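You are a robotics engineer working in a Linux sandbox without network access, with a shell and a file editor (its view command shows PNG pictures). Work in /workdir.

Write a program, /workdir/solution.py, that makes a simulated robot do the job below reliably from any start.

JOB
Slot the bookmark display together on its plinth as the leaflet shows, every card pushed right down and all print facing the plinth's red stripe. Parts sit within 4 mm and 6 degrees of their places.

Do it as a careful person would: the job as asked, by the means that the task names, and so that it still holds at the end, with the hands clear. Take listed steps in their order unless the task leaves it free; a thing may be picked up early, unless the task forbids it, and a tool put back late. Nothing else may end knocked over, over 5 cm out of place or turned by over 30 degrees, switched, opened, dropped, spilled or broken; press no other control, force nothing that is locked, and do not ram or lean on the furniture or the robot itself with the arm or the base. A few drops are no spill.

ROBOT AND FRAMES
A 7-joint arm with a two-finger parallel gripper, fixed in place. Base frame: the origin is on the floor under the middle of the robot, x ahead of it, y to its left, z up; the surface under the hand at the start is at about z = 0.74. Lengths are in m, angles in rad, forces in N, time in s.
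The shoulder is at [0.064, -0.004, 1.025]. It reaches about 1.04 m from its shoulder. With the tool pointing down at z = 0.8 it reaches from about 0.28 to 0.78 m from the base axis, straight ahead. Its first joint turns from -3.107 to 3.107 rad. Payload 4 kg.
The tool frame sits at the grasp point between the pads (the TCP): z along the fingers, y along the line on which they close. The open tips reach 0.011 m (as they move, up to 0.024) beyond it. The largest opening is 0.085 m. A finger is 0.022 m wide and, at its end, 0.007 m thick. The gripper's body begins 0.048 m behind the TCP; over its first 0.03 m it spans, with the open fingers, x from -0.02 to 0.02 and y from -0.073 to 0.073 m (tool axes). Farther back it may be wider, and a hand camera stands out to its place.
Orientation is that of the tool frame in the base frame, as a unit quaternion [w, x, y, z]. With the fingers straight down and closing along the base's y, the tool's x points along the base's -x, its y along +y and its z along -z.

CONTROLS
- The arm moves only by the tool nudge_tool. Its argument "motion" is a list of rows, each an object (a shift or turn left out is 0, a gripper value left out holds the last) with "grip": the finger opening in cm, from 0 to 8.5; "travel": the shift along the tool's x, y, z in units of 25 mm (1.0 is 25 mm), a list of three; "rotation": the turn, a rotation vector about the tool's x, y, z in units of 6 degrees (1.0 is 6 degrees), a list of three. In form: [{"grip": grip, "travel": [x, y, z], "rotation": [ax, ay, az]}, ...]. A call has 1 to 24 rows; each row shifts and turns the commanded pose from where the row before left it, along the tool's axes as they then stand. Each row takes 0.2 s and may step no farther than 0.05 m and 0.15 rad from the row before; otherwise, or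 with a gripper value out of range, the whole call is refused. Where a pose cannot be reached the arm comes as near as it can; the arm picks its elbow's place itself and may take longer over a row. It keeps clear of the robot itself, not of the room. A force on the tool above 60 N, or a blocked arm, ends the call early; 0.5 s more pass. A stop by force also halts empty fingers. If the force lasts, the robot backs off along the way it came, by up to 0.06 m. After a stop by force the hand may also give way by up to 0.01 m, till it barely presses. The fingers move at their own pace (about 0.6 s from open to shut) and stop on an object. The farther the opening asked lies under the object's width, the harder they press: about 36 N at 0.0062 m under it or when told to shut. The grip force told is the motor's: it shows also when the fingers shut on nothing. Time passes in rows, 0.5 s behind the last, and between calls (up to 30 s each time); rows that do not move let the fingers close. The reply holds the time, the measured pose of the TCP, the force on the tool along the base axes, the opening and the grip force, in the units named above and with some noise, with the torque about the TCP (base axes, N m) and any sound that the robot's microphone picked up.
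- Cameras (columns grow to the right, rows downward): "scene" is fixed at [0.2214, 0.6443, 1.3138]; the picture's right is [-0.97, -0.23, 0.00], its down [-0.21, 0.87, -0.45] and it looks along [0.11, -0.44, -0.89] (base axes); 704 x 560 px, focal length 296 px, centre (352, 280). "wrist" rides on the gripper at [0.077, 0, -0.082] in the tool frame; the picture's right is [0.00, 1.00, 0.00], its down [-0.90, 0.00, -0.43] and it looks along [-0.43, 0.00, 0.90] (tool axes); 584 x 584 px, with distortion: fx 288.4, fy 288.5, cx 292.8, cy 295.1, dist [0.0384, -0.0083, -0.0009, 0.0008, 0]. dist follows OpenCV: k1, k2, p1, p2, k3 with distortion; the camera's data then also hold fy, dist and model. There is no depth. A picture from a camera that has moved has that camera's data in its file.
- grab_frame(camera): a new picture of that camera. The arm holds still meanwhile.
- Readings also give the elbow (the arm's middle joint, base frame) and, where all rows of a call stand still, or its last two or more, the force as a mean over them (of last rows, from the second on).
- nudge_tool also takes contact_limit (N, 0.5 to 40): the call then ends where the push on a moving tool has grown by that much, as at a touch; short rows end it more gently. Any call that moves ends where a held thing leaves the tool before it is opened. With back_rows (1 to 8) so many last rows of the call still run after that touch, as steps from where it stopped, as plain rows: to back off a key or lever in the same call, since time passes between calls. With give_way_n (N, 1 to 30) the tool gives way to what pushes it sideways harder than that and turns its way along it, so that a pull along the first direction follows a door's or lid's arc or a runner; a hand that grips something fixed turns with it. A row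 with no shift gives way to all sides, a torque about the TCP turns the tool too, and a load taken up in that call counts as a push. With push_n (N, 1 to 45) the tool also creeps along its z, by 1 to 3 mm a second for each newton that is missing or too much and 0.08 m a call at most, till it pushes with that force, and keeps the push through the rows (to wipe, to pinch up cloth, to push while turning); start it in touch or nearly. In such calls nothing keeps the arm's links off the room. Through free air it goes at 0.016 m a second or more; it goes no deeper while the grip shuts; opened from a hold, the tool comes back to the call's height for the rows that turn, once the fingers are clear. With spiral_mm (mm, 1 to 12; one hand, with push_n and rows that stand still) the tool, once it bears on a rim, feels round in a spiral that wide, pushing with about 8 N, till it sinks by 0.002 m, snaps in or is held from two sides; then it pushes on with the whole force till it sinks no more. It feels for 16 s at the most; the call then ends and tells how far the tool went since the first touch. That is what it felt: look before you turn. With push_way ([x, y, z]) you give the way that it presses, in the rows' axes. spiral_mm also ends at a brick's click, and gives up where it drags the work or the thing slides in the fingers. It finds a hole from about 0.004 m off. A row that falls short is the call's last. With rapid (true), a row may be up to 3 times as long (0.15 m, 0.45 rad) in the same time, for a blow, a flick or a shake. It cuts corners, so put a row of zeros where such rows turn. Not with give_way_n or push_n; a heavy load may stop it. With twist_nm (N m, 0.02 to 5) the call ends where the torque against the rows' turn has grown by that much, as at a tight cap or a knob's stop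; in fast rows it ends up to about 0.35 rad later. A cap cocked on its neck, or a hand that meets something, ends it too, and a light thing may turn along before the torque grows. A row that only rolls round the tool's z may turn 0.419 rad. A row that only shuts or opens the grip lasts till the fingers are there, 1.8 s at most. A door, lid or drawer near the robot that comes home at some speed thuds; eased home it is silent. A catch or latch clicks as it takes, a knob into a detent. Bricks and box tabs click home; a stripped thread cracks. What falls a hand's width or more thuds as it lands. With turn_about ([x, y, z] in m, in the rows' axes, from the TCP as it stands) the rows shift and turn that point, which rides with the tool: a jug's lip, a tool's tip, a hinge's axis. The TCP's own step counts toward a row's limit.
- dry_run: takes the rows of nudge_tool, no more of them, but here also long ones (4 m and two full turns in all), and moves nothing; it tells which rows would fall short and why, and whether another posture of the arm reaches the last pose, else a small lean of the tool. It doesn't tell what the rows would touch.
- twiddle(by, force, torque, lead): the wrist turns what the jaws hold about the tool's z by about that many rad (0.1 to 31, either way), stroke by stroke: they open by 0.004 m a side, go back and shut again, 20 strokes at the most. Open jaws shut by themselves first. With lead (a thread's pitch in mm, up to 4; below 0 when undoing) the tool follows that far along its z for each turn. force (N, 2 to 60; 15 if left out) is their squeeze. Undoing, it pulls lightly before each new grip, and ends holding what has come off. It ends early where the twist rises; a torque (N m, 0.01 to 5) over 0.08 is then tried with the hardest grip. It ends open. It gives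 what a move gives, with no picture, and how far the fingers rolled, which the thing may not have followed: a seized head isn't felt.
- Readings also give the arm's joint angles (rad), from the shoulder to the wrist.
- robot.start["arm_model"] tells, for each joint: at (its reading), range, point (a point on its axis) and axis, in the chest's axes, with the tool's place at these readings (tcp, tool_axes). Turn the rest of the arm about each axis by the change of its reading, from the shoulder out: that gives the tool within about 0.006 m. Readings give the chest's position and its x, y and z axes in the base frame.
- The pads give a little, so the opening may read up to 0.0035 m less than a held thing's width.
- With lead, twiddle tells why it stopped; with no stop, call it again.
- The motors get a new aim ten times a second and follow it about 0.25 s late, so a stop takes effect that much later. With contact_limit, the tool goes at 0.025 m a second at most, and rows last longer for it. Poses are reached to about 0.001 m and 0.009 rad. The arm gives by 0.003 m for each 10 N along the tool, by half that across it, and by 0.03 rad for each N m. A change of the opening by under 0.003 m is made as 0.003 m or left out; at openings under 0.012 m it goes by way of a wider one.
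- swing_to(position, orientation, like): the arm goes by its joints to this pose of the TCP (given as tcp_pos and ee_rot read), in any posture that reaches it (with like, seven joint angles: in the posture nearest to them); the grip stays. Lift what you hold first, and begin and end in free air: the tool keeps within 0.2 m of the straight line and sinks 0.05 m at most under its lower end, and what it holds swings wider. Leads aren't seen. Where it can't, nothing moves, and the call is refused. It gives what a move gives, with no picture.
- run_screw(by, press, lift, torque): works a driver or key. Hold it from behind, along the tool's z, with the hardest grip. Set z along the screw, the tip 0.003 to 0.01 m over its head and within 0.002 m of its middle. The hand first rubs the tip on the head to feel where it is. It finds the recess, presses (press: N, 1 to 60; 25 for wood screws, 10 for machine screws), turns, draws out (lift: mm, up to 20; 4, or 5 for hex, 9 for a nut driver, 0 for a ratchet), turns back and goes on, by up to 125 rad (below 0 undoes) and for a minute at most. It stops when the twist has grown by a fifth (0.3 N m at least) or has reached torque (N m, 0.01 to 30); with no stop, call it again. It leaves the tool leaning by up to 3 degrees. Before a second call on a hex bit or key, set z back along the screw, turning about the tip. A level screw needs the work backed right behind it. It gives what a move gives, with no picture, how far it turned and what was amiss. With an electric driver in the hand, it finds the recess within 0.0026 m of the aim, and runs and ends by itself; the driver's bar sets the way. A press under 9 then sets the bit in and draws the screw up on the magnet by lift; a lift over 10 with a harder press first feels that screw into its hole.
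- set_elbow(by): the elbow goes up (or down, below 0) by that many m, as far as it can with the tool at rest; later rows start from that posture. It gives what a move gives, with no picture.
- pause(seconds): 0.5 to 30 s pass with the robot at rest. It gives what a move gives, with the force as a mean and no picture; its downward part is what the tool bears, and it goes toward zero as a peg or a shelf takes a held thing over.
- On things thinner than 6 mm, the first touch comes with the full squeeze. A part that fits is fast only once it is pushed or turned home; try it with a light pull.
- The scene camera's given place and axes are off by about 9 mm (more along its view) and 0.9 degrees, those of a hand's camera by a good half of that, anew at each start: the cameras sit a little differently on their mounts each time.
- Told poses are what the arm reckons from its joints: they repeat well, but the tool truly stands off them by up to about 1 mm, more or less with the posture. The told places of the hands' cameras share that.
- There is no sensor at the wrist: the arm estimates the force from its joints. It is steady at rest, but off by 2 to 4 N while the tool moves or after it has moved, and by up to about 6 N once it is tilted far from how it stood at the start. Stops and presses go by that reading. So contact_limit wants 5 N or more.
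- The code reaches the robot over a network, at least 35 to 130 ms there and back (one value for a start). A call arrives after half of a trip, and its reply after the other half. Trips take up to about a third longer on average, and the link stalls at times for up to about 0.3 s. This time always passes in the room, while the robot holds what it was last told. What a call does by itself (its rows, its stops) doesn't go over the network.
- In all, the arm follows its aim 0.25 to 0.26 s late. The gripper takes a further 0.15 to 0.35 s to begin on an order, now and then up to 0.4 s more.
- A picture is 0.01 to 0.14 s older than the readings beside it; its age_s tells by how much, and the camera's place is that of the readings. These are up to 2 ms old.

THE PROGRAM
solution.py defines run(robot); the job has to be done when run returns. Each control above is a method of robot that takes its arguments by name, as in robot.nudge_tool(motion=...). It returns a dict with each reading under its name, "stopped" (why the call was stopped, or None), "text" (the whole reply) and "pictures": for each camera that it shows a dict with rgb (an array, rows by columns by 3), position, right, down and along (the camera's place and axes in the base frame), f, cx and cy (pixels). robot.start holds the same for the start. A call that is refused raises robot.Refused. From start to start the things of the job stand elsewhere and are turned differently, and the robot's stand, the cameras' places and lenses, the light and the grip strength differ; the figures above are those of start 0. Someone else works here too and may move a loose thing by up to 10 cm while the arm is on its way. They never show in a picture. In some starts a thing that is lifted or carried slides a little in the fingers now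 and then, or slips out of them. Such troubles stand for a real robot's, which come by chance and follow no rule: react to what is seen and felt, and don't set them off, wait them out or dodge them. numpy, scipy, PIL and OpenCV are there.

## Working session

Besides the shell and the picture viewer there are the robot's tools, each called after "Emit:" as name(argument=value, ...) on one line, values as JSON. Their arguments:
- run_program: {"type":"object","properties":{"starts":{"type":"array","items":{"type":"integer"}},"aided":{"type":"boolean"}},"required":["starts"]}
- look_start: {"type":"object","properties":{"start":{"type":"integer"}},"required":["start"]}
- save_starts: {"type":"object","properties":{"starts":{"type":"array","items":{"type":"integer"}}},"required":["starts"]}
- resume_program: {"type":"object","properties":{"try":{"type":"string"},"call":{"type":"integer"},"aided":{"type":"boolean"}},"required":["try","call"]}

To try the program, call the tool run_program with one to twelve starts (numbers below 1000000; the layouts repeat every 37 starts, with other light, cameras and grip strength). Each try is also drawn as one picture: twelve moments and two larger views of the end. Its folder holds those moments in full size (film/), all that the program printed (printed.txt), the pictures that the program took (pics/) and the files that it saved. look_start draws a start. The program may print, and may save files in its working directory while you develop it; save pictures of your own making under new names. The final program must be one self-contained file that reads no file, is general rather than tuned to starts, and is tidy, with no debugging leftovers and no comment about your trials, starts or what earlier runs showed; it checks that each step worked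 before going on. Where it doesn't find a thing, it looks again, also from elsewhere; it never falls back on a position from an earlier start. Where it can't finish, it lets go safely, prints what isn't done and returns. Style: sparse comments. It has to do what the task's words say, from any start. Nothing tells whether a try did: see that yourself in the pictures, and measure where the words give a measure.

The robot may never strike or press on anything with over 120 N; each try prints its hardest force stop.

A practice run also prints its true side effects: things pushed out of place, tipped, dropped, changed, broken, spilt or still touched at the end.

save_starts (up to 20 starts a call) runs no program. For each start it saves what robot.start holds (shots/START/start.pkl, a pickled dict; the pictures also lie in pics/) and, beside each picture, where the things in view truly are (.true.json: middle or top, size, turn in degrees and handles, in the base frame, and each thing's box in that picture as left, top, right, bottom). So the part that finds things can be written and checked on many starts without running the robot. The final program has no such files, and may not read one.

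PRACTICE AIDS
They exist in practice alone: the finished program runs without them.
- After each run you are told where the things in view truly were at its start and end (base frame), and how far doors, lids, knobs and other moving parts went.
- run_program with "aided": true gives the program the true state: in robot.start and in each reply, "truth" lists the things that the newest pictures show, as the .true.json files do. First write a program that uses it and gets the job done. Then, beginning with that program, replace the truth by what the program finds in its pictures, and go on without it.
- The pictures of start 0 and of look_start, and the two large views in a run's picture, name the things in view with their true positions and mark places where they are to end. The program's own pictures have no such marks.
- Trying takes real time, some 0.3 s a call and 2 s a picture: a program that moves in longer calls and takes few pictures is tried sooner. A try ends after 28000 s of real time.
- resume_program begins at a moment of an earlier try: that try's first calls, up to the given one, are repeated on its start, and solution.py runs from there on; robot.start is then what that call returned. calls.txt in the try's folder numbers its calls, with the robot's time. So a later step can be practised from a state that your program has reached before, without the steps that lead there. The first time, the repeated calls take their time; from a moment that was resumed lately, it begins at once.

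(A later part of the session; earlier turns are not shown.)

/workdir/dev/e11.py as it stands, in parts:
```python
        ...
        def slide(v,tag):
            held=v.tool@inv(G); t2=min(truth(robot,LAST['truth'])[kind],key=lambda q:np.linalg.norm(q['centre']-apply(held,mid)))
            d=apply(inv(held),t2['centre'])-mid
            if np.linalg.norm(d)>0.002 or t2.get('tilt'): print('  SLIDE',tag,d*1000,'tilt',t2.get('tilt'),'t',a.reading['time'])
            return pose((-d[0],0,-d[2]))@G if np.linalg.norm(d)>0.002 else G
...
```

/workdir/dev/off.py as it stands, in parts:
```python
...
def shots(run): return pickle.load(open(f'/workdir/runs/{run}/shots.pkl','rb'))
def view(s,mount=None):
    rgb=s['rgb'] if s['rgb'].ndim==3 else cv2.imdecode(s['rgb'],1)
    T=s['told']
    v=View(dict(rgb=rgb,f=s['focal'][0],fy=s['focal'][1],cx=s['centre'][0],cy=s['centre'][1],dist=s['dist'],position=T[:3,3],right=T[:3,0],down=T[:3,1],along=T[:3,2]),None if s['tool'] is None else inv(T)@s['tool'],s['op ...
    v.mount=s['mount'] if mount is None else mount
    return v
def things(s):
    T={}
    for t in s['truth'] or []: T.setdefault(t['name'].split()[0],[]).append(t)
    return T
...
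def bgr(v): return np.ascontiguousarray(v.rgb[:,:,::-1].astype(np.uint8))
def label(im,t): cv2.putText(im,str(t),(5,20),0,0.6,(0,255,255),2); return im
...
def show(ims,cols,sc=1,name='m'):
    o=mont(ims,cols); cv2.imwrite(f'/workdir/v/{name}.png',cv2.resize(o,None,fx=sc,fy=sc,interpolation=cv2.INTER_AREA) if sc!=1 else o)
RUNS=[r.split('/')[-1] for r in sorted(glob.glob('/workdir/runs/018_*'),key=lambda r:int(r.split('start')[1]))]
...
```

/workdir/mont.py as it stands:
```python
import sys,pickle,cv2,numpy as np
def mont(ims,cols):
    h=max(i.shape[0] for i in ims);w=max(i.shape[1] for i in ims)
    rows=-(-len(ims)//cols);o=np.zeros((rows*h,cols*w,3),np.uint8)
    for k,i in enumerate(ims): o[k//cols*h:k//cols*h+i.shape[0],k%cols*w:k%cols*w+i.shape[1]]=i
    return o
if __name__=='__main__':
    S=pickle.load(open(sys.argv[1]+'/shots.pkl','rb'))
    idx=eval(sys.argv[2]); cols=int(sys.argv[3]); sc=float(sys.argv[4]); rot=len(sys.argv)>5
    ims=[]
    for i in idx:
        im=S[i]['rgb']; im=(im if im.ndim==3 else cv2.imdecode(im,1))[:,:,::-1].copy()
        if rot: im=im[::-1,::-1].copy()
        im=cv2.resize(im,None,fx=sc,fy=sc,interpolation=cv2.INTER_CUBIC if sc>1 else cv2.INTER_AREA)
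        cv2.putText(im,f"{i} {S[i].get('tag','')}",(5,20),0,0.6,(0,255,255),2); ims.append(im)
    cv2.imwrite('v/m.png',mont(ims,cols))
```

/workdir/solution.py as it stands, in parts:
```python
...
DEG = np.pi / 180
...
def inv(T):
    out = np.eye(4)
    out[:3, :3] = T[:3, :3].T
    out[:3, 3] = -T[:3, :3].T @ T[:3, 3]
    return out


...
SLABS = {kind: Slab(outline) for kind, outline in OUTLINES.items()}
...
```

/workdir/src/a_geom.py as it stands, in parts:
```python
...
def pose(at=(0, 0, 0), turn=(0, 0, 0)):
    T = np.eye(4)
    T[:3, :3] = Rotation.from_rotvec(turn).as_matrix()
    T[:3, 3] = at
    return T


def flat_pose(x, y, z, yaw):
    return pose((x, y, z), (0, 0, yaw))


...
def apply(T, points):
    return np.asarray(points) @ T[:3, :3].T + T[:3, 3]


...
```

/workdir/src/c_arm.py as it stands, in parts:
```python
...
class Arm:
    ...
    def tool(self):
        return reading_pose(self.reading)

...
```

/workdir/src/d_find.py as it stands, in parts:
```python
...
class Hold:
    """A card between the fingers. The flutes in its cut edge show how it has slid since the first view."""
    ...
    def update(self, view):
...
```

```bash
cd /workdir && cat dev/e11.py dev/dbg.py dev/log.py dev/off.py
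```

```text
def overview(a,az):
    return a.from_polar(az,0.28,1.05,0,0,35*DEG,0)
def run(robot):
    logged(robot,0)
    try: go(robot)
    finally: save()
def go(robot):
    a=Arm(robot); T=truth(robot); sc=robot.start['pictures']['scene']; az0=a.azimuth(T['display'][0]['centre']) if 'display' in T else 0.8
    a.grip(0.014)
    ov=[]
    for d in (25,0,-25):
        a.travel(overview(a,az0+d*DEG),0.99)
        if d==25: a.settle()
        ov.append(a.look('overview'))
        for k,v in truth(robot,LAST['truth']).items():
            if len(v)>=len(T.get(k,[])): T[k]=v
    t=T['display'][0]; P=flat_pose(*t['centre'][:2],0.752,t['yaw']*DEG); az=a.azimuth(P[:3,3])
    views=[ov[1]]
    for hd,off,h in [(-100,-0.04,0.17),(0,-0.03,0.2),(100,-0.04,0.17)]:
        a.travel(pointing_down(P[:3,3]+[0,0,h],az+hd*DEG)@pose((off,0,0)),0.93); views.append(a.look('cal'))
    a.mount,P,share=calibrate(views,P,[]); print('mount',p6(a.mount),'plinth',p6(P),round(share,2)); P[2,3]=0.752
    sides=T['side']
    jobs=[]
    for i,x in enumerate((0.062,-0.062)):
        jobs.append(('side',i,0.757,90,0,flat_pose(x,0,0,np.pi/2),[pointing_down((0.012,0,0.068),0)]))
    def tier(k,y,z,h):
        jobs.append((k,0,0.746,0,0,flat_pose(0,y,z,0),[pointing_down((0.015,0,h),0),pointing_down((-0.015,0,h),np.pi)]))
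    tier('yellow',-0.048,0.0,0.056); tier('orange',-0.009,0.0,0.078); tier('red',0.029,0.0,0.108)
    jobs.append(('divider',0,0.746,90,0.010,flat_pose(0,0,0,np.pi/2),[pointing_down((0.009,0,0.114),0)]))
    tier('header',0.049,0.056,0.115)
    placed=[]
    for kind,i,z,dyaw,du,S,Gs in jobs:
        t=T[kind][i]
        def card(t): return flat_pose(*t['centre'][:2],z,(t['yaw']+dyaw)*DEG)@pose((du,0,0))
        C=card(t)
        G=min(Gs,key=lambda G:max(abs(a.polar(C@G)[3]),abs(a.polar(P@S@G)[3])))
        if kind=='side': n=np.sign(apply(inv(C),T['divider'][0]['centre'])[1])*-1
        elif kind=='divider': n=np.sign(apply(inv(C),P[:3,3])[1])
        else: n=-1
        L=pose((-G[0,3]*3,n*0.11,0))@G; L=C@L; L[2,3]=max(0.94,L[2,3]+0.07)
        a.travel(L,0.99 if len(placed)<6 else 0.99); a.settle(); a.look('look '+kind)
        t2=min(truth(robot,LAST['truth']).get(kind,[t]),key=lambda q:np.linalg.norm(np.subtract(q['centre'],t['centre'])))
        if np.linalg.norm(np.subtract(t2['centre'],t['centre']))>0.008: print('MOVED',kind,t['centre'],t['yaw'],t2['centre'],t2['yaw'])
        C=card(t2)
        X=a.within_reach(shifted(C@G,(0,0,0.03)),0.006); X=shifted(X,(0,0,-0.03))
        lean=np.degrees(np.linalg.norm(turn_of(inv(C@G)@X)))
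        a.travel(X@pose((0,0,-0.065)),0.94); a.look('over '+kind); a.move(X,contact_limit=8); a.grip(0); ref=a.look('ref '+kind)
        H=inv(C)@a.tool; ang=np.arctan2(H[0,2],-H[2,2]); G=pose((H[0,3],0,H[2,3]),(0,-ang,0))@pose(turn=turn_of(G))
        print(kind,'lean',round(lean,1),a.reading['grasp_force'],p6(inv(X)@a.tool)[:4].round(1),'t',a.reading['time'],end=' ')
        entry=dict(side=0.011,yellow=0.060,orange=0.080,red=0.101,divider=0.116,header=0.056)[kind]
        top=0.752+dict(side=0.127 if placed else 0.02,header=0.135).get(kind,0.116)
        mid=np.insert((SLABS[kind].outline.min(0)+SLABS[kind].outline.max(0))/2,1,0)
        def slide(v,tag):
            held=v.tool@inv(G); t2=min(truth(robot,LAST['truth'])[kind],key=lambda q:np.linalg.norm(q['centre']-apply(held,mid)))
            d=apply(inv(held),t2['centre'])-mid
            if np.linalg.norm(d)>0.002 or t2.get('tilt'): print('  SLIDE',tag,d*1000,'tilt',t2.get('tilt'),'t',a.reading['time'])
            return pose((-d[0],0,-d[2]))@G if np.linalg.norm(d)>0.002 else G
        ok=a.move(shifted(X,(0,0,0.03)),step=0.015) and a.travel(shifted(P@S@G,(0,0,top+0.015-0.752-S[2,3])),0.905+G[2,3])
        if ok:
            solids=[(SLABS[k],lambda Q,S=S_:Q@S) for k,S_ in placed]
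            v=a.look('high '+kind); G=slide(v,'high'); Q,s,n=fit_plinth(v,P,[(SLABS[kind],lambda _:v.tool@inv(G))]+solids)
            t2=truth(robot,LAST['truth'])['display'][0]
            if np.linalg.norm(np.subtract(t2['centre'][:2],P[:2,3]))>0.006:
                print('MOVED plinth',p6(P),t2['centre'],t2['yaw']); P=flat_pose(*t2['centre'][:2],0.752,t2['yaw']*DEG)
                ok=a.travel(shifted(P@S@G,(0,0,top+0.015-0.752-S[2,3])),0.905+G[2,3])
            else: P=Q; P[2,3]=0.752
        ok=ok and a.move(shifted(P@S@G,(0,0,entry+0.007)))
        if not ok and a.reading['opening']<0.002:
            print('DROP',kind,'t',a.reading['time'],a.reading['tcp_pos']); a.grip(0.014)
            for d in (25,0,-25):
                a.travel(overview(a,az0+d*DEG),1.03); a.look('drop')
            print([(t['centre'],t['yaw'],t['tilt'],t['foot_top_z']) for t in LAST['truth'] if t['name'].startswith(kind)])
            robot.grab_frame(camera='scene')
            return
        v=a.look('hover '+kind); G=slide(v,'hover'); Q,s,n=fit_plinth(v,P,[(SLABS[kind],lambda _:v.tool@inv(G))]+solids); P=Q; P[2,3]=0.752
        goal=P@S@G
        a.move(shifted(goal,(0,0,entry+0.003)))
        ok=a.move(shifted(goal,(0,0,-0.006)),contact_limit=15,step=0.006)
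        e=p6(inv(P@S)@a.tool@inv(G)); print('in',e[:3].round(1),a.force[2])
        slide(a.look('in '+kind),'in')
        if e[2]>6: print('STUCK'); return
        if ok: a.move(shifted(goal,(0,0,0)))
        a.grip(0.014); a.move(shifted(goal,(0,0,0.05)))
        placed.append((kind,S))
    for d in (25,-25):
        a.travel(overview(a,az0+d*DEG),1.03); a.look('end')
    for t in LAST['truth']:
        if 'card' in t['name'] and 'holder' not in t['name']: print(round(t['centre'][2]*1000-752),end=' ')


import pickle
np.set_printoptions(precision=2, suppress=True, linewidth=200)
SHOTS = []
LAST = {}
_look = Arm.look
def look(self, tag=''):
    view = _look(self)
    SHOTS.append(dict(rgb=cv2.imencode('.png', view.rgb.astype(np.uint8))[1], told=view.told, tool=view.tool, opening=view.opening, mount=view.mount, tag=tag,
        focal=view.focal, centre=view.centre, dist=view.dist, time=self.reading['time'], aim=self.aim, truth=LAST.get('truth')))
    return view
Arm.look = look
_init = Arm.__init__
def init(self, robot):
    grab = robot.grab_frame
    def grab_frame(**kw):
        r = grab(**kw); LAST['truth'] = r.get('truth'); return r
    robot.grab_frame = grab_frame
    _init(self, robot)
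Arm.__init__ = init
def save(**extra): pickle.dump(SHOTS, open('shots.pkl', 'wb')); pickle.dump(extra, open('extra.pkl', 'wb'))
def p6(T): return np.r_[T[:3, 3] * 1000, turn_of(T) / DEG]
def truth(robot, things=None):
    T = {}
    for t in things or robot.start['truth']: T.setdefault(t['name'].split()[0], []).append(t)
    return T


def logged(robot, level=1):
    for name in ('nudge_tool', 'swing_to', 'pause', 'set_elbow'):
        def wrapper(_f=getattr(robot, name), _n=name, **kw):
            r = _f(**kw)
            n = len(kw.get('motion', []))
            if level or r['stopped'] or 'out of reach' in r['text']:
                print('   ', _n, n, {k: v for k, v in kw.items() if k not in ('motion', 'position', 'orientation', 'like')}, 't', r['time'], 'tcp', r['tcp_pos'], 'F', r['wrist_force'], 'o', r['opening'], r['grasp_force'], 'q', np.array(r['joint angles']), 'STOP ' + str(r['stopped']) if r['stopped'] else '')
                extra = [l for l in r['text'].split('\n') if not l.startswith(('time', 'tcp_pos', 'ee_rot', 'wrist_force', 'ft_torque', 'opening', 'grasp_force', 'joint angles', 'elbow', 'chest'))]
                if extra and (level > 1 or 'out of reach' in r['text']): print('       ', extra)
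            return r
        setattr(robot, name, wrapper)
import sys,glob,pickle,time,cv2,numpy as np
sys.path.insert(0,'/workdir')
from mont import mont
for f in sorted(glob.glob('/workdir/src/*.py')): exec(compile(open(f).read(),f,'exec'))
np.set_printoptions(precision=2, suppress=True, linewidth=200)
def p6(T): return np.r_[T[:3, 3] * 1000, turn_of(T) / DEG]
def shots(run): return pickle.load(open(f'/workdir/runs/{run}/shots.pkl','rb'))
def view(s,mount=None):
    rgb=s['rgb'] if s['rgb'].ndim==3 else cv2.imdecode(s['rgb'],1)
    T=s['told']
    v=View(dict(rgb=rgb,f=s['focal'][0],fy=s['focal'][1],cx=s['centre'][0],cy=s['centre'][1],dist=s['dist'],position=T[:3,3],right=T[:3,0],down=T[:3,1],along=T[:3,2]),None if s['tool'] is None else inv(T)@s['tool'],s['opening'])
    v.mount=s['mount'] if mount is None else mount
    return v
def things(s):
    T={}
    for t in s['truth'] or []: T.setdefault(t['name'].split()[0],[]).append(t)
    return T
def tagged(S,tag): return [s for s in S if s['tag'].startswith(tag)]
def bgr(v): return np.ascontiguousarray(v.rgb[:,:,::-1].astype(np.uint8))
def label(im,t): cv2.putText(im,str(t),(5,20),0,0.6,(0,255,255),2); return im
def dots(im,uv,col=(255,0,255),sc=1,r=1):
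    for p in uv: cv2.circle(im,(int(((p[0]+.5)*sc-.5)*16),int(((p[1]+.5)*sc-.5)*16)),r*12,col,-1,cv2.LINE_AA,4)
    return im
def show(ims,cols,sc=1,name='m'):
    o=mont(ims,cols); cv2.imwrite(f'/workdir/v/{name}.png',cv2.resize(o,None,fx=sc,fy=sc,interpolation=cv2.INTER_AREA) if sc!=1 else o)
RUNS=[r.split('/')[-1] for r in sorted(glob.glob('/workdir/runs/018_*'),key=lambda r:int(r.split('start')[1]))]
def true_card(t):
    k=t['name'].split()[0]
    o=SLABS[k].outline; mid=(o.min(0)+o.max(0))/2
    yaw=t['yaw']*DEG
    return k,flat_pose(*t['centre'],yaw)
def start_cards(S):
    T={}
    for s in tagged(S,'overview'):
        for k,v in things(s).items():
            if len(v)>=len(T.get(k,[])): T[k]=v
    out=[]
    for k in OUTLINES:
        for t in T.get(k,[]):
            o=SLABS[k].outline; mid=(o.min(0)+o.max(0))/2
            out.append((k,flat_pose(*t['centre'][:2],0.746-o[:,1].min(),(t['yaw']+(90 if k in('side','divider') else 0))*DEG)@pose((-mid[0],0,0))))
    return out,T
TIER_RACK=[(k,flat_pose(0,n*MM,0,0)) for k,n in (('yellow',-72),('orange',-24),('red',24),('header',72))]
SIDE_RACK=[('side',flat_pose(0,-55*MM,11*MM,0)),('side',flat_pose(0,55*MM,11*MM,0)),('divider',flat_pose(10*MM,0,0,0))]
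def rails(parts): return [('rails',pose((0,T[1,3],0))) for k,T in parts]
```

View /workdir/start0/pics/000_scene.png

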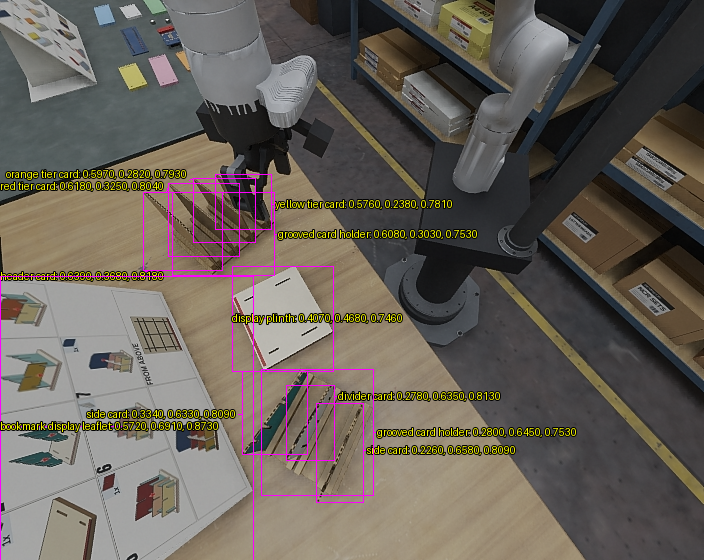

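```bash
cd /workdir && sed -i "s/('divider',flat_pose(10\*MM,0,0,0))/('divider',flat_pose(0,0,0,0))/" dev/off.py && sed -i 's#src/c_arm.py#src/c_arm.py src/d_find.py#' mk && cat > /tmp/t1.py <<'E'
exec(open('/workdir/dev/off.py').read())
S=shots(RUNS[0])
ims=[label(bgr(view(s)),s['tag']) for s in S[:20]]
show(ims,5,0.6)
print([s['tag'] for s in S])
E
python /tmp/t1.py; grep -n "SLIDE\|DROP\|STUCK" runs/018_*/printed.txt | head -80
```

```text
['overview', 'overview', 'overview', 'cal', 'cal', 'cal', 'look side', 'over side', 'ref side', 'high side', 'hover side', 'in side', 'look side', 'over side', 'ref side', 'high side', 'hover side', 'in side', 'look yellow', 'over yellow', 'ref yellow', 'high yellow', 'hover yellow', 'in yellow', 'look orange', 'over orange', 'ref orange', 'high orange', 'hover orange', 'in orange', 'look red', 'over red', 'ref red', 'high red', 'hover red', 'in red', 'look divider', 'over divider', 'ref divider', 'high divider', 'hover divider', 'in divider', 'look header', 'over header', 'ref header', 'high header', 'hover header', 'in header', 'end', 'end']
runs/018_start0/printed.txt:3:side lean 0.0 32.0 [-0.  -0.2 -0.6 -0. ] t 75.8   SLIDE high [ 0.43 -0.41 -5.1 ] tilt 1 t 85.9
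runs/018_start0/printed.txt:4:  SLIDE hover [ 0.04 -0.05 -0.31] tilt 1 t 87.3
runs/018_start0/printed.txt:9:divider lean 0.0 31.4 [-0.2  0.1  0.4  0.2] t 204.3   SLIDE high [ 1.37  0.01 -3.09] tilt 1 t 214.2
runs/018_start0/printed.txt:10:  SLIDE hover [-0.64 -0.67  0.65] tilt 1 t 215.1
runs/018_start0/printed.txt:12:  SLIDE in [-0.85 -0.11 -0.01] tilt 1 t 221.5
runs/018_start1/printed.txt:2:side lean 0.0 17.4 [ 0.   0.1 -0.3  0. ] t 47.7   SLIDE high [ -0.29  -0.59 -27.86] tilt 0 t 52.8
runs/018_start1/printed.txt:5:yellow lean 0.0 16.9 [0.5 0.2 0.4 0.2] t 96.4   SLIDE high [  1.86   0.2  -28.22] tilt 3 t 101.1
runs/018_start1/printed.txt:6:  SLIDE hover [ 0.19  0.13 -0.34] tilt 3 t 102.3
runs/018_start1/printed.txt:8:orange lean 0.0 16.7 [ 0.4  0.4 -0.3  0.1] t 120.8   SLIDE high [ 0.75  0.15 -5.62] tilt 5 t 125.7
runs/018_start1/printed.txt:9:  SLIDE hover [ 0.25  0.32 -0.69] tilt 5 t 126.9
runs/018_start1/printed.txt:11:  SLIDE in [-1.82 -0.52  1.45] tilt 0 t 132.0
runs/018_start1/printed.txt:12:red lean 0.0 17.5 [-0.2 -0.2 -0.1  0. ] t 146.2   SLIDE high [ 0.97  0.28 -2.42] tilt 2 t 151.1
runs/018_start1/printed.txt:13:  SLIDE hover [0.08 0.05 0.1 ] tilt 2 t 152.1
runs/018_start1/printed.txt:17:  SLIDE in [ 0.39 -0.26 -5.69] tilt 0 t 210.2
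runs/018_start10/printed.txt:8:header lean 0.0 37.5 [-0.1  0.   0.1  0. ] t 207.2   SLIDE high [ 0.22 -0.02 -0.19] tilt 2 t 212.1
runs/018_start11/printed.txt:4:STUCK
runs/018_start2/printed.txt:2:side lean 0.0 32.1 [-0.5  0.  -0.3  0.2] t 43.1   SLIDE high [  0.21   0.2  -22.38] tilt 0 t 52.6
runs/018_start2/printed.txt:4:  SLIDE in [-0.09 -0.16 -0.56] tilt 1 t 55.8
runs/018_start2/printed.txt:7:yellow lean 0.0 31.6 [-0.3 -0.1  0.4 -0.1] t 111.0   SLIDE high [-0.8  -0.82 -3.13] tilt 2 t 119.2
runs/018_start2/printed.txt:8:  SLIDE hover [-0.14 -0.27  0.04] tilt 2 t 120.3
runs/018_start2/printed.txt:12:DROP red t 177.3 [0.5411, 0.2268, 0.9498]
runs/018_start4/printed.txt:2:side lean 0.0 31.0 [-0.2  0.3 -0.2 -0. ] t 43.4   SLIDE high [ 0.29  0.1  -2.84] tilt 0 t 49.4
runs/018_start4/printed.txt:3:  SLIDE hover [ 1.01 -0.1  -3.58] tilt 1 t 50.3
runs/018_start4/printed.txt:5:  SLIDE in [-0.6   0.2  -3.43] tilt 0 t 52.5
runs/018_start4/printed.txt:6:side lean 0.0 30.5 [ 0.   0.   0.4 -0.3] t 68.1   SLIDE high [  0.8   -0.03 -11.33] tilt 1 t 73.3
runs/018_start4/printed.txt:7:  SLIDE hover [ 0.07  0.05 -0.33] tilt 1 t 74.9
runs/018_start4/printed.txt:10:yellow lean 0.0 31.0 [-0.3 -0.   0.   0.1] t 99.6   SLIDE high [-0.08  0.05 -5.59] tilt 3 t 109.2
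runs/018_start4/printed.txt:11:  SLIDE hover [-0.14 -0.23  0.87] tilt 4 t 110.3
runs/018_start4/printed.txt:13:orange lean 0.0 30.8 [ 0.1 -0.2  0.3  0.1] t 133.4   SLIDE high [-0.39  0.68 -5.23] tilt 3 t 142.8
runs/018_start4/printed.txt:14:  SLIDE hover [0.74 0.42 0.22] tilt 3 t 143.8
runs/018_start5/printed.txt:2:side lean 0.0 21.7 [-0.5  0.  -0.7  0.1] t 48.6   SLIDE high [-0.94  0.16 -8.33] tilt 1 t 54.7
runs/018_start5/printed.txt:3:  SLIDE hover [0.57 0.24 0.52] tilt 1 t 55.6
runs/018_start5/printed.txt:5:side lean 0.0 22.2 [-0.  -0.2  0.1 -0.1] t 72.7   SLIDE high [-0.24 -0.07 -3.87] tilt 0 t 77.8
runs/018_start5/printed.txt:9:red lean 0.0 21.5 [ 0.1 -0.   0.4 -0.1] t 177.8   SLIDE high [-0.62  0.1  -3.84] tilt 2 t 187.3
runs/018_start5/printed.txt:10:  SLIDE hover [-0.55 -0.54  0.42] tilt 2 t 188.3
runs/018_start5/printed.txt:12:divider lean 0.0 22.1 [ 0.   0.1  0.3 -0.1] t 208.2   SLIDE high [ 0.85 -0.53 -4.26] tilt 3 t 213.8
runs/018_start5/printed.txt:13:  SLIDE hover [-0.31 -0.45  0.33] tilt 3 t 214.7
runs/018_start5/printed.txt:16:  SLIDE in [ 0.5  -0.19 -0.16] tilt 4 t 219.1
runs/018_start5/printed.txt:17:STUCK
runs/018_start6/printed.txt:5:yellow lean 0.0 30.2 [ 0.2  0.   0.1 -0.1] t 108.8   SLIDE high [ 0.31 -0.49 -4.65] tilt 4 t 119.0
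runs/018_start6/printed.txt:6:  SLIDE hover [-0.88 -0.04 -4.67] tilt 7 t 120.1
runs/018_start6/printed.txt:8:  SLIDE in [1.4  0.53 3.62] tilt 2 t 124.2
runs/018_start6/printed.txt:9:orange lean 0.0 30.0 [ 0.7 -0.1  0.1 -0. ] t 144.3   SLIDE high [-0.71 -0.1  -6.68] tilt 5 t 154.4
runs/018_start6/printed.txt:10:  SLIDE hover [-1.53  0.25 -4.13] tilt 7 t 155.4
runs/018_start6/printed.txt:13:  SLIDE in [ 3.05 -0.6   3.3 ] tilt 0 t 159.4
runs/018_start6/printed.txt:14:STUCK
runs/018_start8/printed.txt:2:side lean 0.0 17.0 [-0.   0.2 -0.1  0.3] t 42.5   SLIDE high [ -0.55  -1.06 -29.17] tilt 0 t 48.3
runs/018_start8/printed.txt:4:side lean 0.0 17.3 [-0.3 -0.2  0.6 -0.2] t 64.9   SLIDE hover [ 0.96  0.03 -3.65] tilt 0 t 71.5
runs/018_start8/printed.txt:7:DROP yellow t 100.5 [0.5185, 0.2205, 0.9591]
runs/018_start9/printed.txt:6:red lean 0.0 32.8 [-0.  -0.4 -0.5 -0. ] t 159.0   SLIDE high [ 1.27 -0.35 -4.3 ] tilt 3 t 164.8
runs/018_start9/printed.txt:7:  SLIDE hover [ 0.06 -0.06 -0.08] tilt 3 t 165.8
runs/018_start9/printed.txt:9:  SLIDE in [-1.06 -1.02  1.37] tilt 0 t 171.6
```

View /workdir/v/m.png

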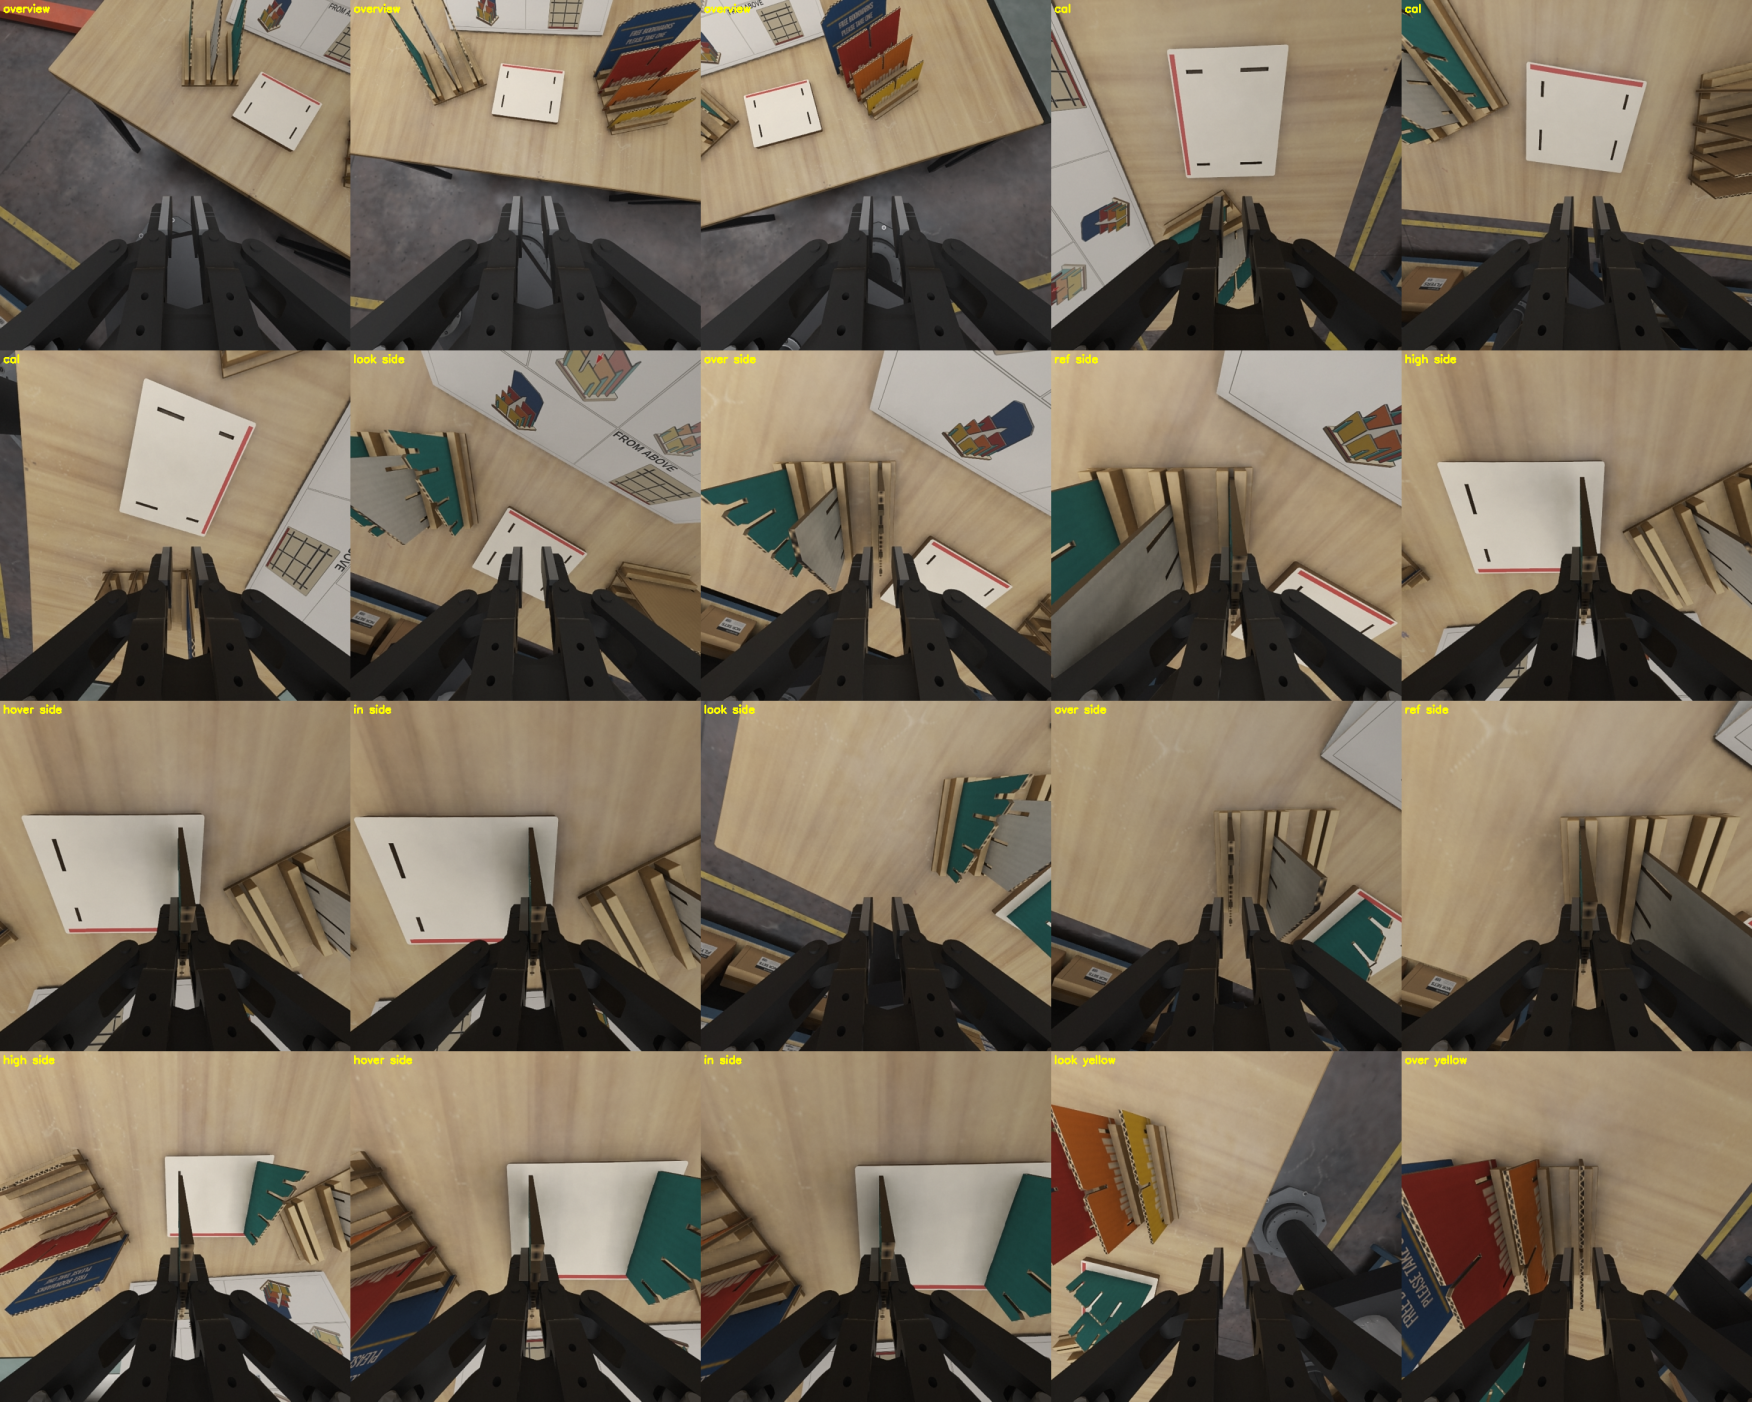

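```bash
cd /workdir && cat > /tmp/t2.py <<'E'
exec(open('/workdir/dev/off.py').read())
def card_from(t):
    k=t['name'].split()[0]
    o=SLABS[k].outline; mid=(o.min(0)+o.max(0))/2
    return flat_pose(*t['centre'][:2],0.746-o[:,1].min(),(t['yaw']+(90 if k in('side','divider') else 0))*DEG)@pose((-mid[0],0,0)),np.insert(mid,1,0)
for run in RUNS:
    S=shots(run)
    for i,s in enumerate(S):
        if not s['tag'].startswith('ref'): continue
        k=s['tag'].split()[1]; v=view(s)
        t=min(things(s)[k],key=lambda q:np.linalg.norm(q['centre']-v.tool[:3,3]))
        C,mid=card_from(t)
        H=inv(v.tool)@C
        # flatten into tool plane
        off=H[1,3]; H[1,3]=0
        t0=time.time(); h=Hold(v,k,H)
        out=f'{run[9:]:>2} {k:8s} n={len(h.points):3d}'
        for s2 in S[i+1:i+4]:
            if s2['tag'].split()[0] not in('high','hover','in'): break
            v2=view(s2); h.update(v2)
            t2=min(things(s2)[k],key=lambda q:np.linalg.norm(q['centre']-v2.tool[:3,3]))
            T=v2.tool@h.card
            d=apply(inv(T),t2['centre'])-mid
            tilt=np.degrees(np.arccos(T[2,2]))
            out+=f" | m{h.match:.2f} s({h.slide[0]*1e3:4.1f},{h.slide[1]*1e3:4.1f},{h.slide[2]/DEG:4.1f}) e({d[0]*1e3:4.1f},{d[2]*1e3:4.1f}) t{tilt:.0f}/{t2.get('tilt',0)}"
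        print(out,f'{time.time()-t0:.1f}')
E
python /tmp/t2.py
```

```text
 0 side     n= 56 | m0.96 s( 0.0, 0.4, 0.2) e(-0.1, 0.6) t0/0 | m0.96 s( 0.0, 0.4, 0.2) e(-0.1, 1.1) t0/0 | m0.95 s( 0.4, 0.1, 0.3) e( 0.2,-0.4) t0/0 0.4
 0 side     n= 64 | m0.94 s( 0.1, 5.6, 1.0) e(-0.1, 0.6) t1/1 | m0.94 s( 0.1, 5.6, 1.0) e(-0.0, 0.3) t1/1 | m0.92 s( 0.3, 5.3, 0.5) e( 0.5,-0.2) t0/0 0.3
 0 yellow   n=115 | m1.00 s(-0.3, 0.0,-0.5) e( 0.8,-0.5) t1/0 | m1.00 s(-0.3, 0.0,-0.5) e( 0.8,-0.0) t1/0 | m1.00 s(-0.1, 0.0,-0.3) e( 0.6, 0.0) t0/0 0.5
 0 orange   n=116 | m1.00 s( 0.1, 0.0, 0.1) e(-0.3, 0.2) t0/0 | m1.00 s( 0.1, 0.0, 0.1) e(-0.4, 0.1) t0/0 | m0.99 s( 0.1, 0.0, 0.3) e(-0.1, 0.2) t0/0 0.5
 0 red      n=118 | m0.97 s(-0.6, 0.1,-1.4) e( 2.9,-0.3) t2/0 | m0.97 s(-0.7, 0.1,-1.5) e( 2.4,-0.2) t2/0 | m0.98 s(-0.4, 0.0,-1.2) e( 2.2, 0.1) t1/0 0.5
 0 divider  n= 46 | m1.00 s(-0.3, 2.4, 1.8) e( 0.2,-0.1) t2/1 | m1.00 s(-0.3, 2.0, 1.5) e(-0.2, 0.1) t1/1 | m0.99 s(-0.1, 1.9, 1.4) e(-0.5,-0.7) t1/1 0.3
 0 header   n=129 | m0.99 s( 0.0, 0.0, 0.0) e( 0.7,-0.7) t0/0 | m0.99 s( 0.0, 0.0, 0.0) e( 0.9,-0.6) t0/0 | m1.00 s( 0.1, 0.0, 0.1) e( 0.5,-0.3) t0/0 0.7
 1 side     n= 68 | m0.96 s( 0.1,28.2, 1.1) e(-0.6, 0.6) t1/0 | m0.95 s(-0.2,28.3, 0.9) e( 0.2, 0.5) t1/0 | m0.94 s( 0.3,28.1, 1.1) e(-0.9, 0.2) t1/0 0.3
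 1 side     n= 68 | m0.98 s(-0.0,-0.3,-0.2) e( 0.0, 0.1) t0/0 | m0.98 s(-0.3, 0.0,-0.2) e(-0.1, 0.0) t0/0 | m0.98 s(-0.1,-0.2,-0.3) e(-0.3,-0.4) t0/0 0.3
 1 yellow   n=117 | m0.99 s(-0.1,27.0, 2.6) e( 0.5,-0.5) t2/3 | m0.99 s(-0.1,27.0, 2.6) e( 0.7,-0.8) t2/3 | m0.98 s( 0.1,26.6, 0.6) e(-0.3,-0.2) t0/0 0.5
 1 orange   n=115 | m0.93 s(-2.1, 5.0, 4.7) e( 0.6, 0.4) t5/5 | m0.93 s(-2.0, 5.0, 4.9) e( 0.6,-0.3) t5/5 | m0.99 s(-0.4, 4.4, 0.5) e(-0.5, 0.1) t0/0 0.5
 1 red      n=118 | m0.92 s(-0.1, 2.3, 2.9) e(-1.5, 0.7) t3/2 | m0.93 s(-0.1, 2.3, 2.9) e(-1.4, 0.8) t3/2 | m0.79 s( 0.6, 2.2, 2.5) e(-2.3, 1.3) t2/0 0.5
 1 divider  n= 46 | m0.99 s( 0.1,-0.2,-0.0) e( 0.3,-0.7) t0/0 | m0.98 s( 0.2,-0.5,-0.2) e(-0.1,-0.9) t0/0 | m0.98 s( 0.2, 0.0, 0.2) e(-1.0,-0.5) t0/0 0.2
 1 header   n=128 | m0.99 s(-0.1,-0.1,-0.2) e(-0.2,-0.3) t0/0 | m0.99 s(-0.1, 0.0,-0.1) e( 0.0,-0.3) t0/0 | m0.70 s( 0.5, 5.7, 1.1) e(-1.1, 0.3) t1/0 0.5
 2 side     n= 23 | m0.93 s( 0.6,16.4,-4.2) e( 1.3,-6.8) t4/0 | m0.94 s( 0.6,16.5,-4.2) e( 1.1,-7.5) t4/0 | m0.92 s(-0.0,16.9,-4.4) e( 1.9,-6.9) t4/1 0.2
 2 side     n= 27 | m0.98 s(-0.3,-0.1,-0.3) e( 0.2, 0.0) t1/0 | m0.97 s(-0.5, 0.1,-0.3) e( 0.6,-0.3) t0/0 | m0.96 s(-0.8,-0.4,-0.5) e( 1.5,-0.8) t1/0 0.2
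 2 yellow   n=118 | m0.98 s(-1.3, 2.3, 0.8) e( 0.4,-0.7) t1/2 | m0.98 s(-1.2, 2.4, 1.1) e( 0.0,-0.5) t1/2 | m0.98 s(-0.9, 2.2,-0.5) e( 0.8, 0.1) t1/0 0.5
 2 orange   n=118 | m0.99 s( 0.2, 0.0, 0.3) e(-0.6, 0.5) t0/0 | m0.99 s( 0.3, 0.0, 0.4) e(-1.4, 0.3) t0/0 | m0.99 s( 0.1,-0.1, 0.1) e(-0.5, 0.4) t0/0 0.5
 2 red      n=117 0.0
 4 side     n= 32 | m0.99 s(-0.3, 3.0, 0.4) e(-0.4, 0.2) t0/0 | m0.99 s(-0.4, 4.8, 0.8) e( 0.6,-1.4) t1/1 | m0.96 s(-0.7,10.3, 1.2) e( 0.2, 0.7) t1/0 0.2
 4 side     n= 27 | m0.97 s(-0.2,11.9, 1.7) e(-0.4, 1.0) t2/1 | m0.98 s(-0.0,11.9, 1.8) e(-0.5, 0.7) t2/1 | m0.97 s(-0.0,12.3, 0.9) e(-0.6, 0.7) t1/0 0.2
 4 yellow   n=118 | m1.00 s(-1.3, 4.3, 3.5) e(-0.1,-0.5) t3/3 | m1.00 s(-1.3, 4.3, 3.5) e(-0.3, 0.3) t3/4 | m1.00 s(-0.8, 4.0, 0.6) e(-0.3,-0.2) t0/0 0.4
 4 orange   n=116 | m0.99 s(-0.8, 4.3, 4.1) e( 0.4, 0.0) t4/3 | m1.00 s(-0.9, 4.3, 4.0) e( 1.1, 0.3) t4/3 | m1.00 s(-0.7, 4.1, 0.9) e( 0.0, 0.1) t0/0 0.5
 4 red      n=118 | m1.00 s( 0.0, 0.0, 0.0) e(-0.5,-0.0) t0/0 | m1.00 s( 0.0, 0.0, 0.0) e(-0.0,-0.1) t0/0 | m1.00 s(-0.0, 0.0, 0.1) e( 0.5, 0.2) t0/0 0.5
 4 divider  n= 48 | m1.00 s(-0.3, 0.2,-0.0) e( 0.2, 1.0) t0/0 | m1.00 s(-0.3, 0.5, 0.4) e( 0.4, 0.9) t0/0 | m0.99 s(-0.6, 1.0, 0.7) e(-0.4, 1.2) t1/0 0.2
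 4 header   n=128 | m0.97 s( 0.2, 0.0, 0.2) e( 0.7,-0.4) t0/0 | m0.97 s( 0.2, 0.0, 0.2) e( 0.2,-0.0) t0/0 | m0.98 s( 0.2, 0.0, 0.1) e( 0.0, 0.2) t0/0 0.5
 5 side     n= 57 | m0.95 s( 0.3, 8.5, 1.8) e(-1.5, 0.3) t2/1 | m0.94 s( 0.7, 8.2, 1.8) e(-1.2, 0.5) t2/1 | m0.96 s( 0.4, 8.7, 1.4) e(-0.9, 0.1) t1/0 0.3
 5 side     n= 50 | m0.98 s( 0.1, 3.5, 0.7) e(-0.8,-0.6) t1/0 | m0.97 s( 0.6, 3.3, 0.9) e(-2.0,-0.5) t1/0 | m0.97 s( 0.3, 3.9, 0.8) e(-0.9, 0.4) t1/0 0.2
 5 yellow   n=118 | m1.00 s( 0.0, 0.0, 0.0) e( 0.5,-0.1) t0/0 | m1.00 s( 0.0, 0.0, 0.0) e( 0.2, 0.1) t0/0 | m1.00 s(-0.0, 0.0, 0.1) e( 0.7, 0.4) t0/0 0.5
 5 orange   n=117 | m0.99 s( 0.3, 0.0, 0.6) e( 1.4,-0.2) t1/0 | m0.99 s( 0.4, 0.0, 0.6) e( 1.8, 0.3) t1/0 | m0.99 s( 0.3, 0.0, 0.7) e( 1.3, 0.5) t1/0 0.4
 5 red      n=117 | m0.99 s(-0.7, 3.3, 2.4) e( 0.8, 0.1) t3/2 | m0.99 s(-0.9, 3.2, 2.0) e(-0.3, 0.2) t2/2 | m0.99 s(-0.4, 3.0,-0.2) e( 0.3,-0.2) t0/0 0.4
 5 divider  n= 46 | m0.99 s(-0.6, 3.1, 3.4) e(-1.4,-0.2) t4/3 | m0.99 s(-0.7, 2.5, 2.5) e(-0.9,-0.7) t3/3 | m0.99 s(-0.6, 1.9, 2.7) e(-0.4,-1.8) t3/4 0.2
 6 side     n= 38 | m0.99 s(-0.3, 0.4, 0.0) e( 0.1,-0.0) t0/0 | m0.99 s(-0.7, 0.5,-0.2) e( 0.6, 0.0) t0/0 | m0.99 s(-0.4, 0.6,-0.1) e( 0.9, 0.3) t0/0 0.2
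 6 side     n= 33 | m1.00 s( 0.0,-0.1,-0.1) e(-0.6,-0.3) t0/0 | m1.00 s( 0.0, 0.0, 0.0) e(-0.6, 0.1) t0/0 | m0.99 s(-0.1,-0.2,-0.0) e(-1.0,-0.7) t0/0 0.2
 6 yellow   n=117 | m0.99 s(-1.1, 3.7, 4.0) e( 0.8, 0.3) t4/4 | m0.99 s(-1.7, 7.3, 8.0) e( 0.9, 0.3) t8/7 | m1.00 s( 0.2, 6.7,-1.9) e( 0.4, 0.7) t1/2 0.5
 6 orange   n=116 | m0.99 s(-1.4, 5.5, 4.9) e( 0.8,-0.1) t5/5 | m0.99 s(-1.9, 9.1, 7.8) e( 0.3,-0.0) t8/7 | m0.97 s(-1.0, 8.2, 0.1) e( 0.0, 0.5) t0/0 0.5
 7 side     n= 39 | m0.99 s( 0.0, 0.2, 0.1) e(-0.5, 0.3) t0/0 | m0.99 s( 0.3, 0.0, 0.2) e(-1.4,-0.3) t0/0 | m0.99 s( 0.4,-0.2, 0.2) e(-1.3,-0.5) t0/0 0.2
 7 side     n= 63 | m0.97 s( 0.1, 0.1, 0.2) e(-1.3,-0.5) t1/0 | m0.97 s( 0.1, 0.1, 0.2) e(-1.6,-0.3) t1/0 | m0.97 s( 0.2,-0.1, 0.2) e(-1.4,-0.7) t1/0 0.3
 7 yellow   n=116 | m0.99 s(-0.3, 0.0,-0.5) e( 0.6,-0.3) t1/0 | m0.99 s(-0.4, 0.0,-0.6) e( 0.5,-0.2) t1/0 | m0.99 s(-0.3, 0.0,-0.5) e( 0.1, 0.4) t0/0 0.4
 7 orange   n=117 | m0.99 s(-0.4, 0.0,-0.7) e( 0.6,-0.9) t1/0 | m0.99 s(-0.6, 0.0,-0.9) e( 0.5,-0.8) t1/0 | m0.99 s(-0.8, 0.0,-1.3) e( 1.6,-0.2) t1/0 0.4
 7 red      n=117 | m0.99 s(-0.4, 0.0,-0.8) e( 0.7,-0.1) t1/0 | m0.99 s(-0.4, 0.0,-1.0) e( 0.4, 0.3) t1/0 | m0.97 s(-0.7, 0.0,-1.6) e( 1.2, 0.1) t2/0 0.5
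 7 divider  n= 46 | m0.99 s(-0.5,-0.1,-0.6) e(-0.1,-0.2) t1/0 | m0.99 s(-0.5,-0.1,-0.7) e( 0.4, 0.1) t1/0 | m0.99 s(-0.4,-0.2,-0.5) e(-0.5,-0.8) t1/0 0.2
 7 header   n=127 | m0.99 s( 0.1, 0.0, 0.1) e(-0.1,-0.0) t0/0 | m0.99 s( 0.1, 0.0, 0.1) e( 0.0, 0.5) t0/0 | m0.99 s(-0.1, 0.0,-0.1) e(-0.1, 0.2) t0/0 0.4
 8 side     n= 22 | m0.92 s( 0.8,23.8,-3.7) e( 0.1,-6.4) t4/0 | m0.92 s( 1.6,23.3,-3.3) e(-1.3,-7.4) t3/0 | m0.93 s( 0.2,23.3,-4.3) e( 0.5,-7.5) t4/0 0.2
 8 side     n= 18 | m0.98 s( 0.1,-0.1, 0.0) e( 1.0, 0.2) t0/0 | m0.99 s( 0.7, 4.1, 1.2) e( 0.1, 0.7) t1/0 | m0.99 s(-0.1, 3.5, 0.8) e( 0.5, 0.7) t1/0 0.2
 8 yellow   n=117 0.0
 9 side     n= 68 | m0.98 s( 0.1, 0.1, 0.2) e(-0.4,-0.3) t1/0 | m0.98 s( 0.3, 0.1, 0.3) e(-1.2,-0.1) t1/0 | m0.99 s( 0.1, 0.1,-0.1) e(-0.3,-0.2) t0/0 0.3
 9 side     n= 68 | m0.99 s( 0.0, 0.0, 0.0) e(-0.8, 0.1) t0/0 | m0.99 s( 0.0, 0.0, 0.0) e(-0.9, 0.5) t0/0 | m0.99 s(-0.2, 0.0,-0.1) e(-0.7,-0.2) t0/0 0.3
 9 yellow   n=120 | m0.98 s(-0.1, 0.0,-0.3) e(-0.6,-0.1) t0/0 | m0.98 s( 0.0, 0.0, 0.0) e(-0.8,-0.1) t0/0 | m0.98 s(-0.1, 0.0,-0.1) e(-1.0, 0.4) t0/0 0.5
 9 orange   n=119 | m0.99 s( 0.0, 0.0, 0.0) e(-1.2,-0.1) t0/0 | m0.99 s(-0.1, 0.0,-0.1) e(-0.4, 0.5) t0/0 | m0.99 s(-0.0, 0.0,-0.2) e(-0.4, 0.6) t0/0 0.4
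 9 red      n=118 | m0.98 s(-0.8, 3.5, 2.8) e(-0.5,-0.1) t3/3 | m0.97 s(-0.8, 3.7, 3.1) e(-0.8, 0.0) t3/3 | m0.97 s(-0.3, 3.4, 0.7) e(-0.2, 0.6) t0/0 0.4
 9 divider  n= 46 | m0.99 s( 0.0, 0.2, 0.4) e(-1.1, 0.3) t1/0 | m0.99 s(-0.1, 0.3, 0.3) e(-0.8, 0.6) t1/0 | m0.99 s(-0.1, 0.6, 0.3) e(-0.6, 0.5) t1/0 0.2
 9 header   n=129 | m0.99 s( 0.1, 0.1, 0.2) e(-0.8, 0.2) t0/0 | m0.99 s( 0.1, 0.0, 0.1) e(-1.1,-0.0) t0/0 | m0.98 s( 0.1, 0.0, 0.1) e(-0.7, 0.2) t0/0 0.4
10 side     n= 44 | m1.00 s( 0.0, 0.1, 0.0) e(-0.6,-0.5) t0/0 | m1.00 s(-0.1, 0.3, 0.0) e( 0.1,-0.2) t0/0 | m0.99 s(-0.2, 0.3, 0.1) e(-0.4,-0.0) t0/0 0.2
10 side     n= 39 | m0.99 s( 0.1, 0.0, 0.1) e(-0.4,-0.3) t0/0 | m0.99 s( 0.0, 0.0, 0.0) e(-0.0,-0.0) t0/0 | m0.99 s( 0.0,-0.2,-0.0) e(-0.2,-0.7) t0/0 0.2
10 yellow   n=118 | m0.99 s( 0.4, 0.0, 0.8) e(-1.1, 0.3) t1/0 | m0.99 s( 0.2, 0.0, 0.4) e(-0.4, 0.0) t1/0 | m0.99 s( 0.4, 0.0, 0.6) e(-1.2, 0.8) t1/0 0.4
10 orange   n=117 | m1.00 s( 0.3, 0.0, 0.5) e(-1.0, 0.9) t1/0 | m1.00 s( 0.3, 0.0, 0.5) e(-0.7, 0.8) t1/0 | m1.00 s( 0.3,-0.1, 0.4) e( 0.1, 0.7) t0/0 0.4
10 red      n=115 | m1.00 s( 0.0, 0.0, 0.0) e( 0.6,-0.2) t0/0 | m1.00 s( 0.0, 0.0, 0.0) e( 0.3, 0.5) t0/0 | m1.00 s( 0.1, 0.0, 0.4) e(-0.4, 0.6) t0/0 0.4
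10 divider  n= 46 | m1.00 s( 0.1,-0.2,-0.1) e(-0.7, 0.1) t0/0 | m0.99 s( 0.2,-0.2, 0.0) e(-0.4,-0.5) t0/0 | m0.99 s(-0.6, 0.0,-0.8) e( 0.7,-0.9) t1/0 0.2
10 header   n=128 | m0.99 s( 0.1, 0.0, 0.1) e( 0.1, 0.3) t2/2 | m1.00 s( 0.1, 0.0, 0.2) e(-0.1, 0.5) t0/0 | m0.99 s( 0.2, 0.0, 0.2) e( 0.1, 0.2) t0/0 0.4
11 side     n= 39 | m0.96 s(-0.3,-0.7,-0.7) e(-0.0,-1.1) t1/0 | m0.97 s(-0.0, 0.1, 0.0) e( 0.9,-0.3) t0/0 | m0.96 s( 0.2,-0.5,-0.2) e( 0.2,-0.8) t0/0 0.2
12 side     n= 61 | m1.00 s(-0.1, 0.0,-0.1) e( 0.4,-0.2) t0/0 | m1.00 s(-0.3, 0.1,-0.1) e( 0.7,-0.4) t0/0 | m1.00 s(-0.7, 0.1,-0.4) e( 1.0,-0.5) t0/0 0.3
12 side     n= 57 | m1.00 s(-0.3, 0.0,-0.2) e( 0.1,-0.5) t1/0 | m1.00 s(-0.3, 0.0,-0.2) e( 0.1,-0.0) t0/0 | m1.00 s( 0.2,-0.1, 0.0) e(-0.4,-0.6) t0/0 0.2
12 yellow   n=117 | m1.00 s( 0.0, 0.0, 0.0) e(-0.4,-0.0) t0/0 | m1.00 s( 0.0, 0.0, 0.0) e( 0.1,-0.1) t0/0 | m1.00 s( 0.1, 0.0, 0.2) e(-0.0, 0.8) t0/0 0.4
12 orange   n=117 | m1.00 s( 0.0, 0.0, 0.0) e(-0.2, 0.1) t0/0 | m1.00 s( 0.0, 0.0, 0.0) e(-0.4, 0.4) t0/0 | m1.00 s( 0.1, 0.0,-0.0) e( 0.3, 0.6) t0/0 0.4
12 red      n=117 | m1.00 s( 0.0, 0.0, 0.0) e( 0.2, 0.2) t0/0 | m1.00 s( 0.0, 0.0, 0.0) e( 0.3, 0.2) t0/0 | m1.00 s(-0.0, 0.0,-0.2) e( 0.1, 0.6) t0/0 0.4
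12 divider  n= 45 | m0.97 s( 0.1, 0.6, 0.8) e(-0.3, 1.1) t1/0 | m0.98 s( 0.1, 0.1, 0.3) e(-0.3, 0.6) t0/0 | m0.93 s( 0.0, 1.0, 1.2) e(-1.6, 0.8) t1/0 0.2
12 header   n=129 | m1.00 s( 0.0, 0.0, 0.0) e(-0.0, 0.4) t0/0 | m1.00 s( 0.0, 0.0, 0.0) e( 0.9, 0.2) t0/0 | m0.99 s( 0.1, 0.0, 0.1) e( 0.5, 0.3) t0/0 0.4
```

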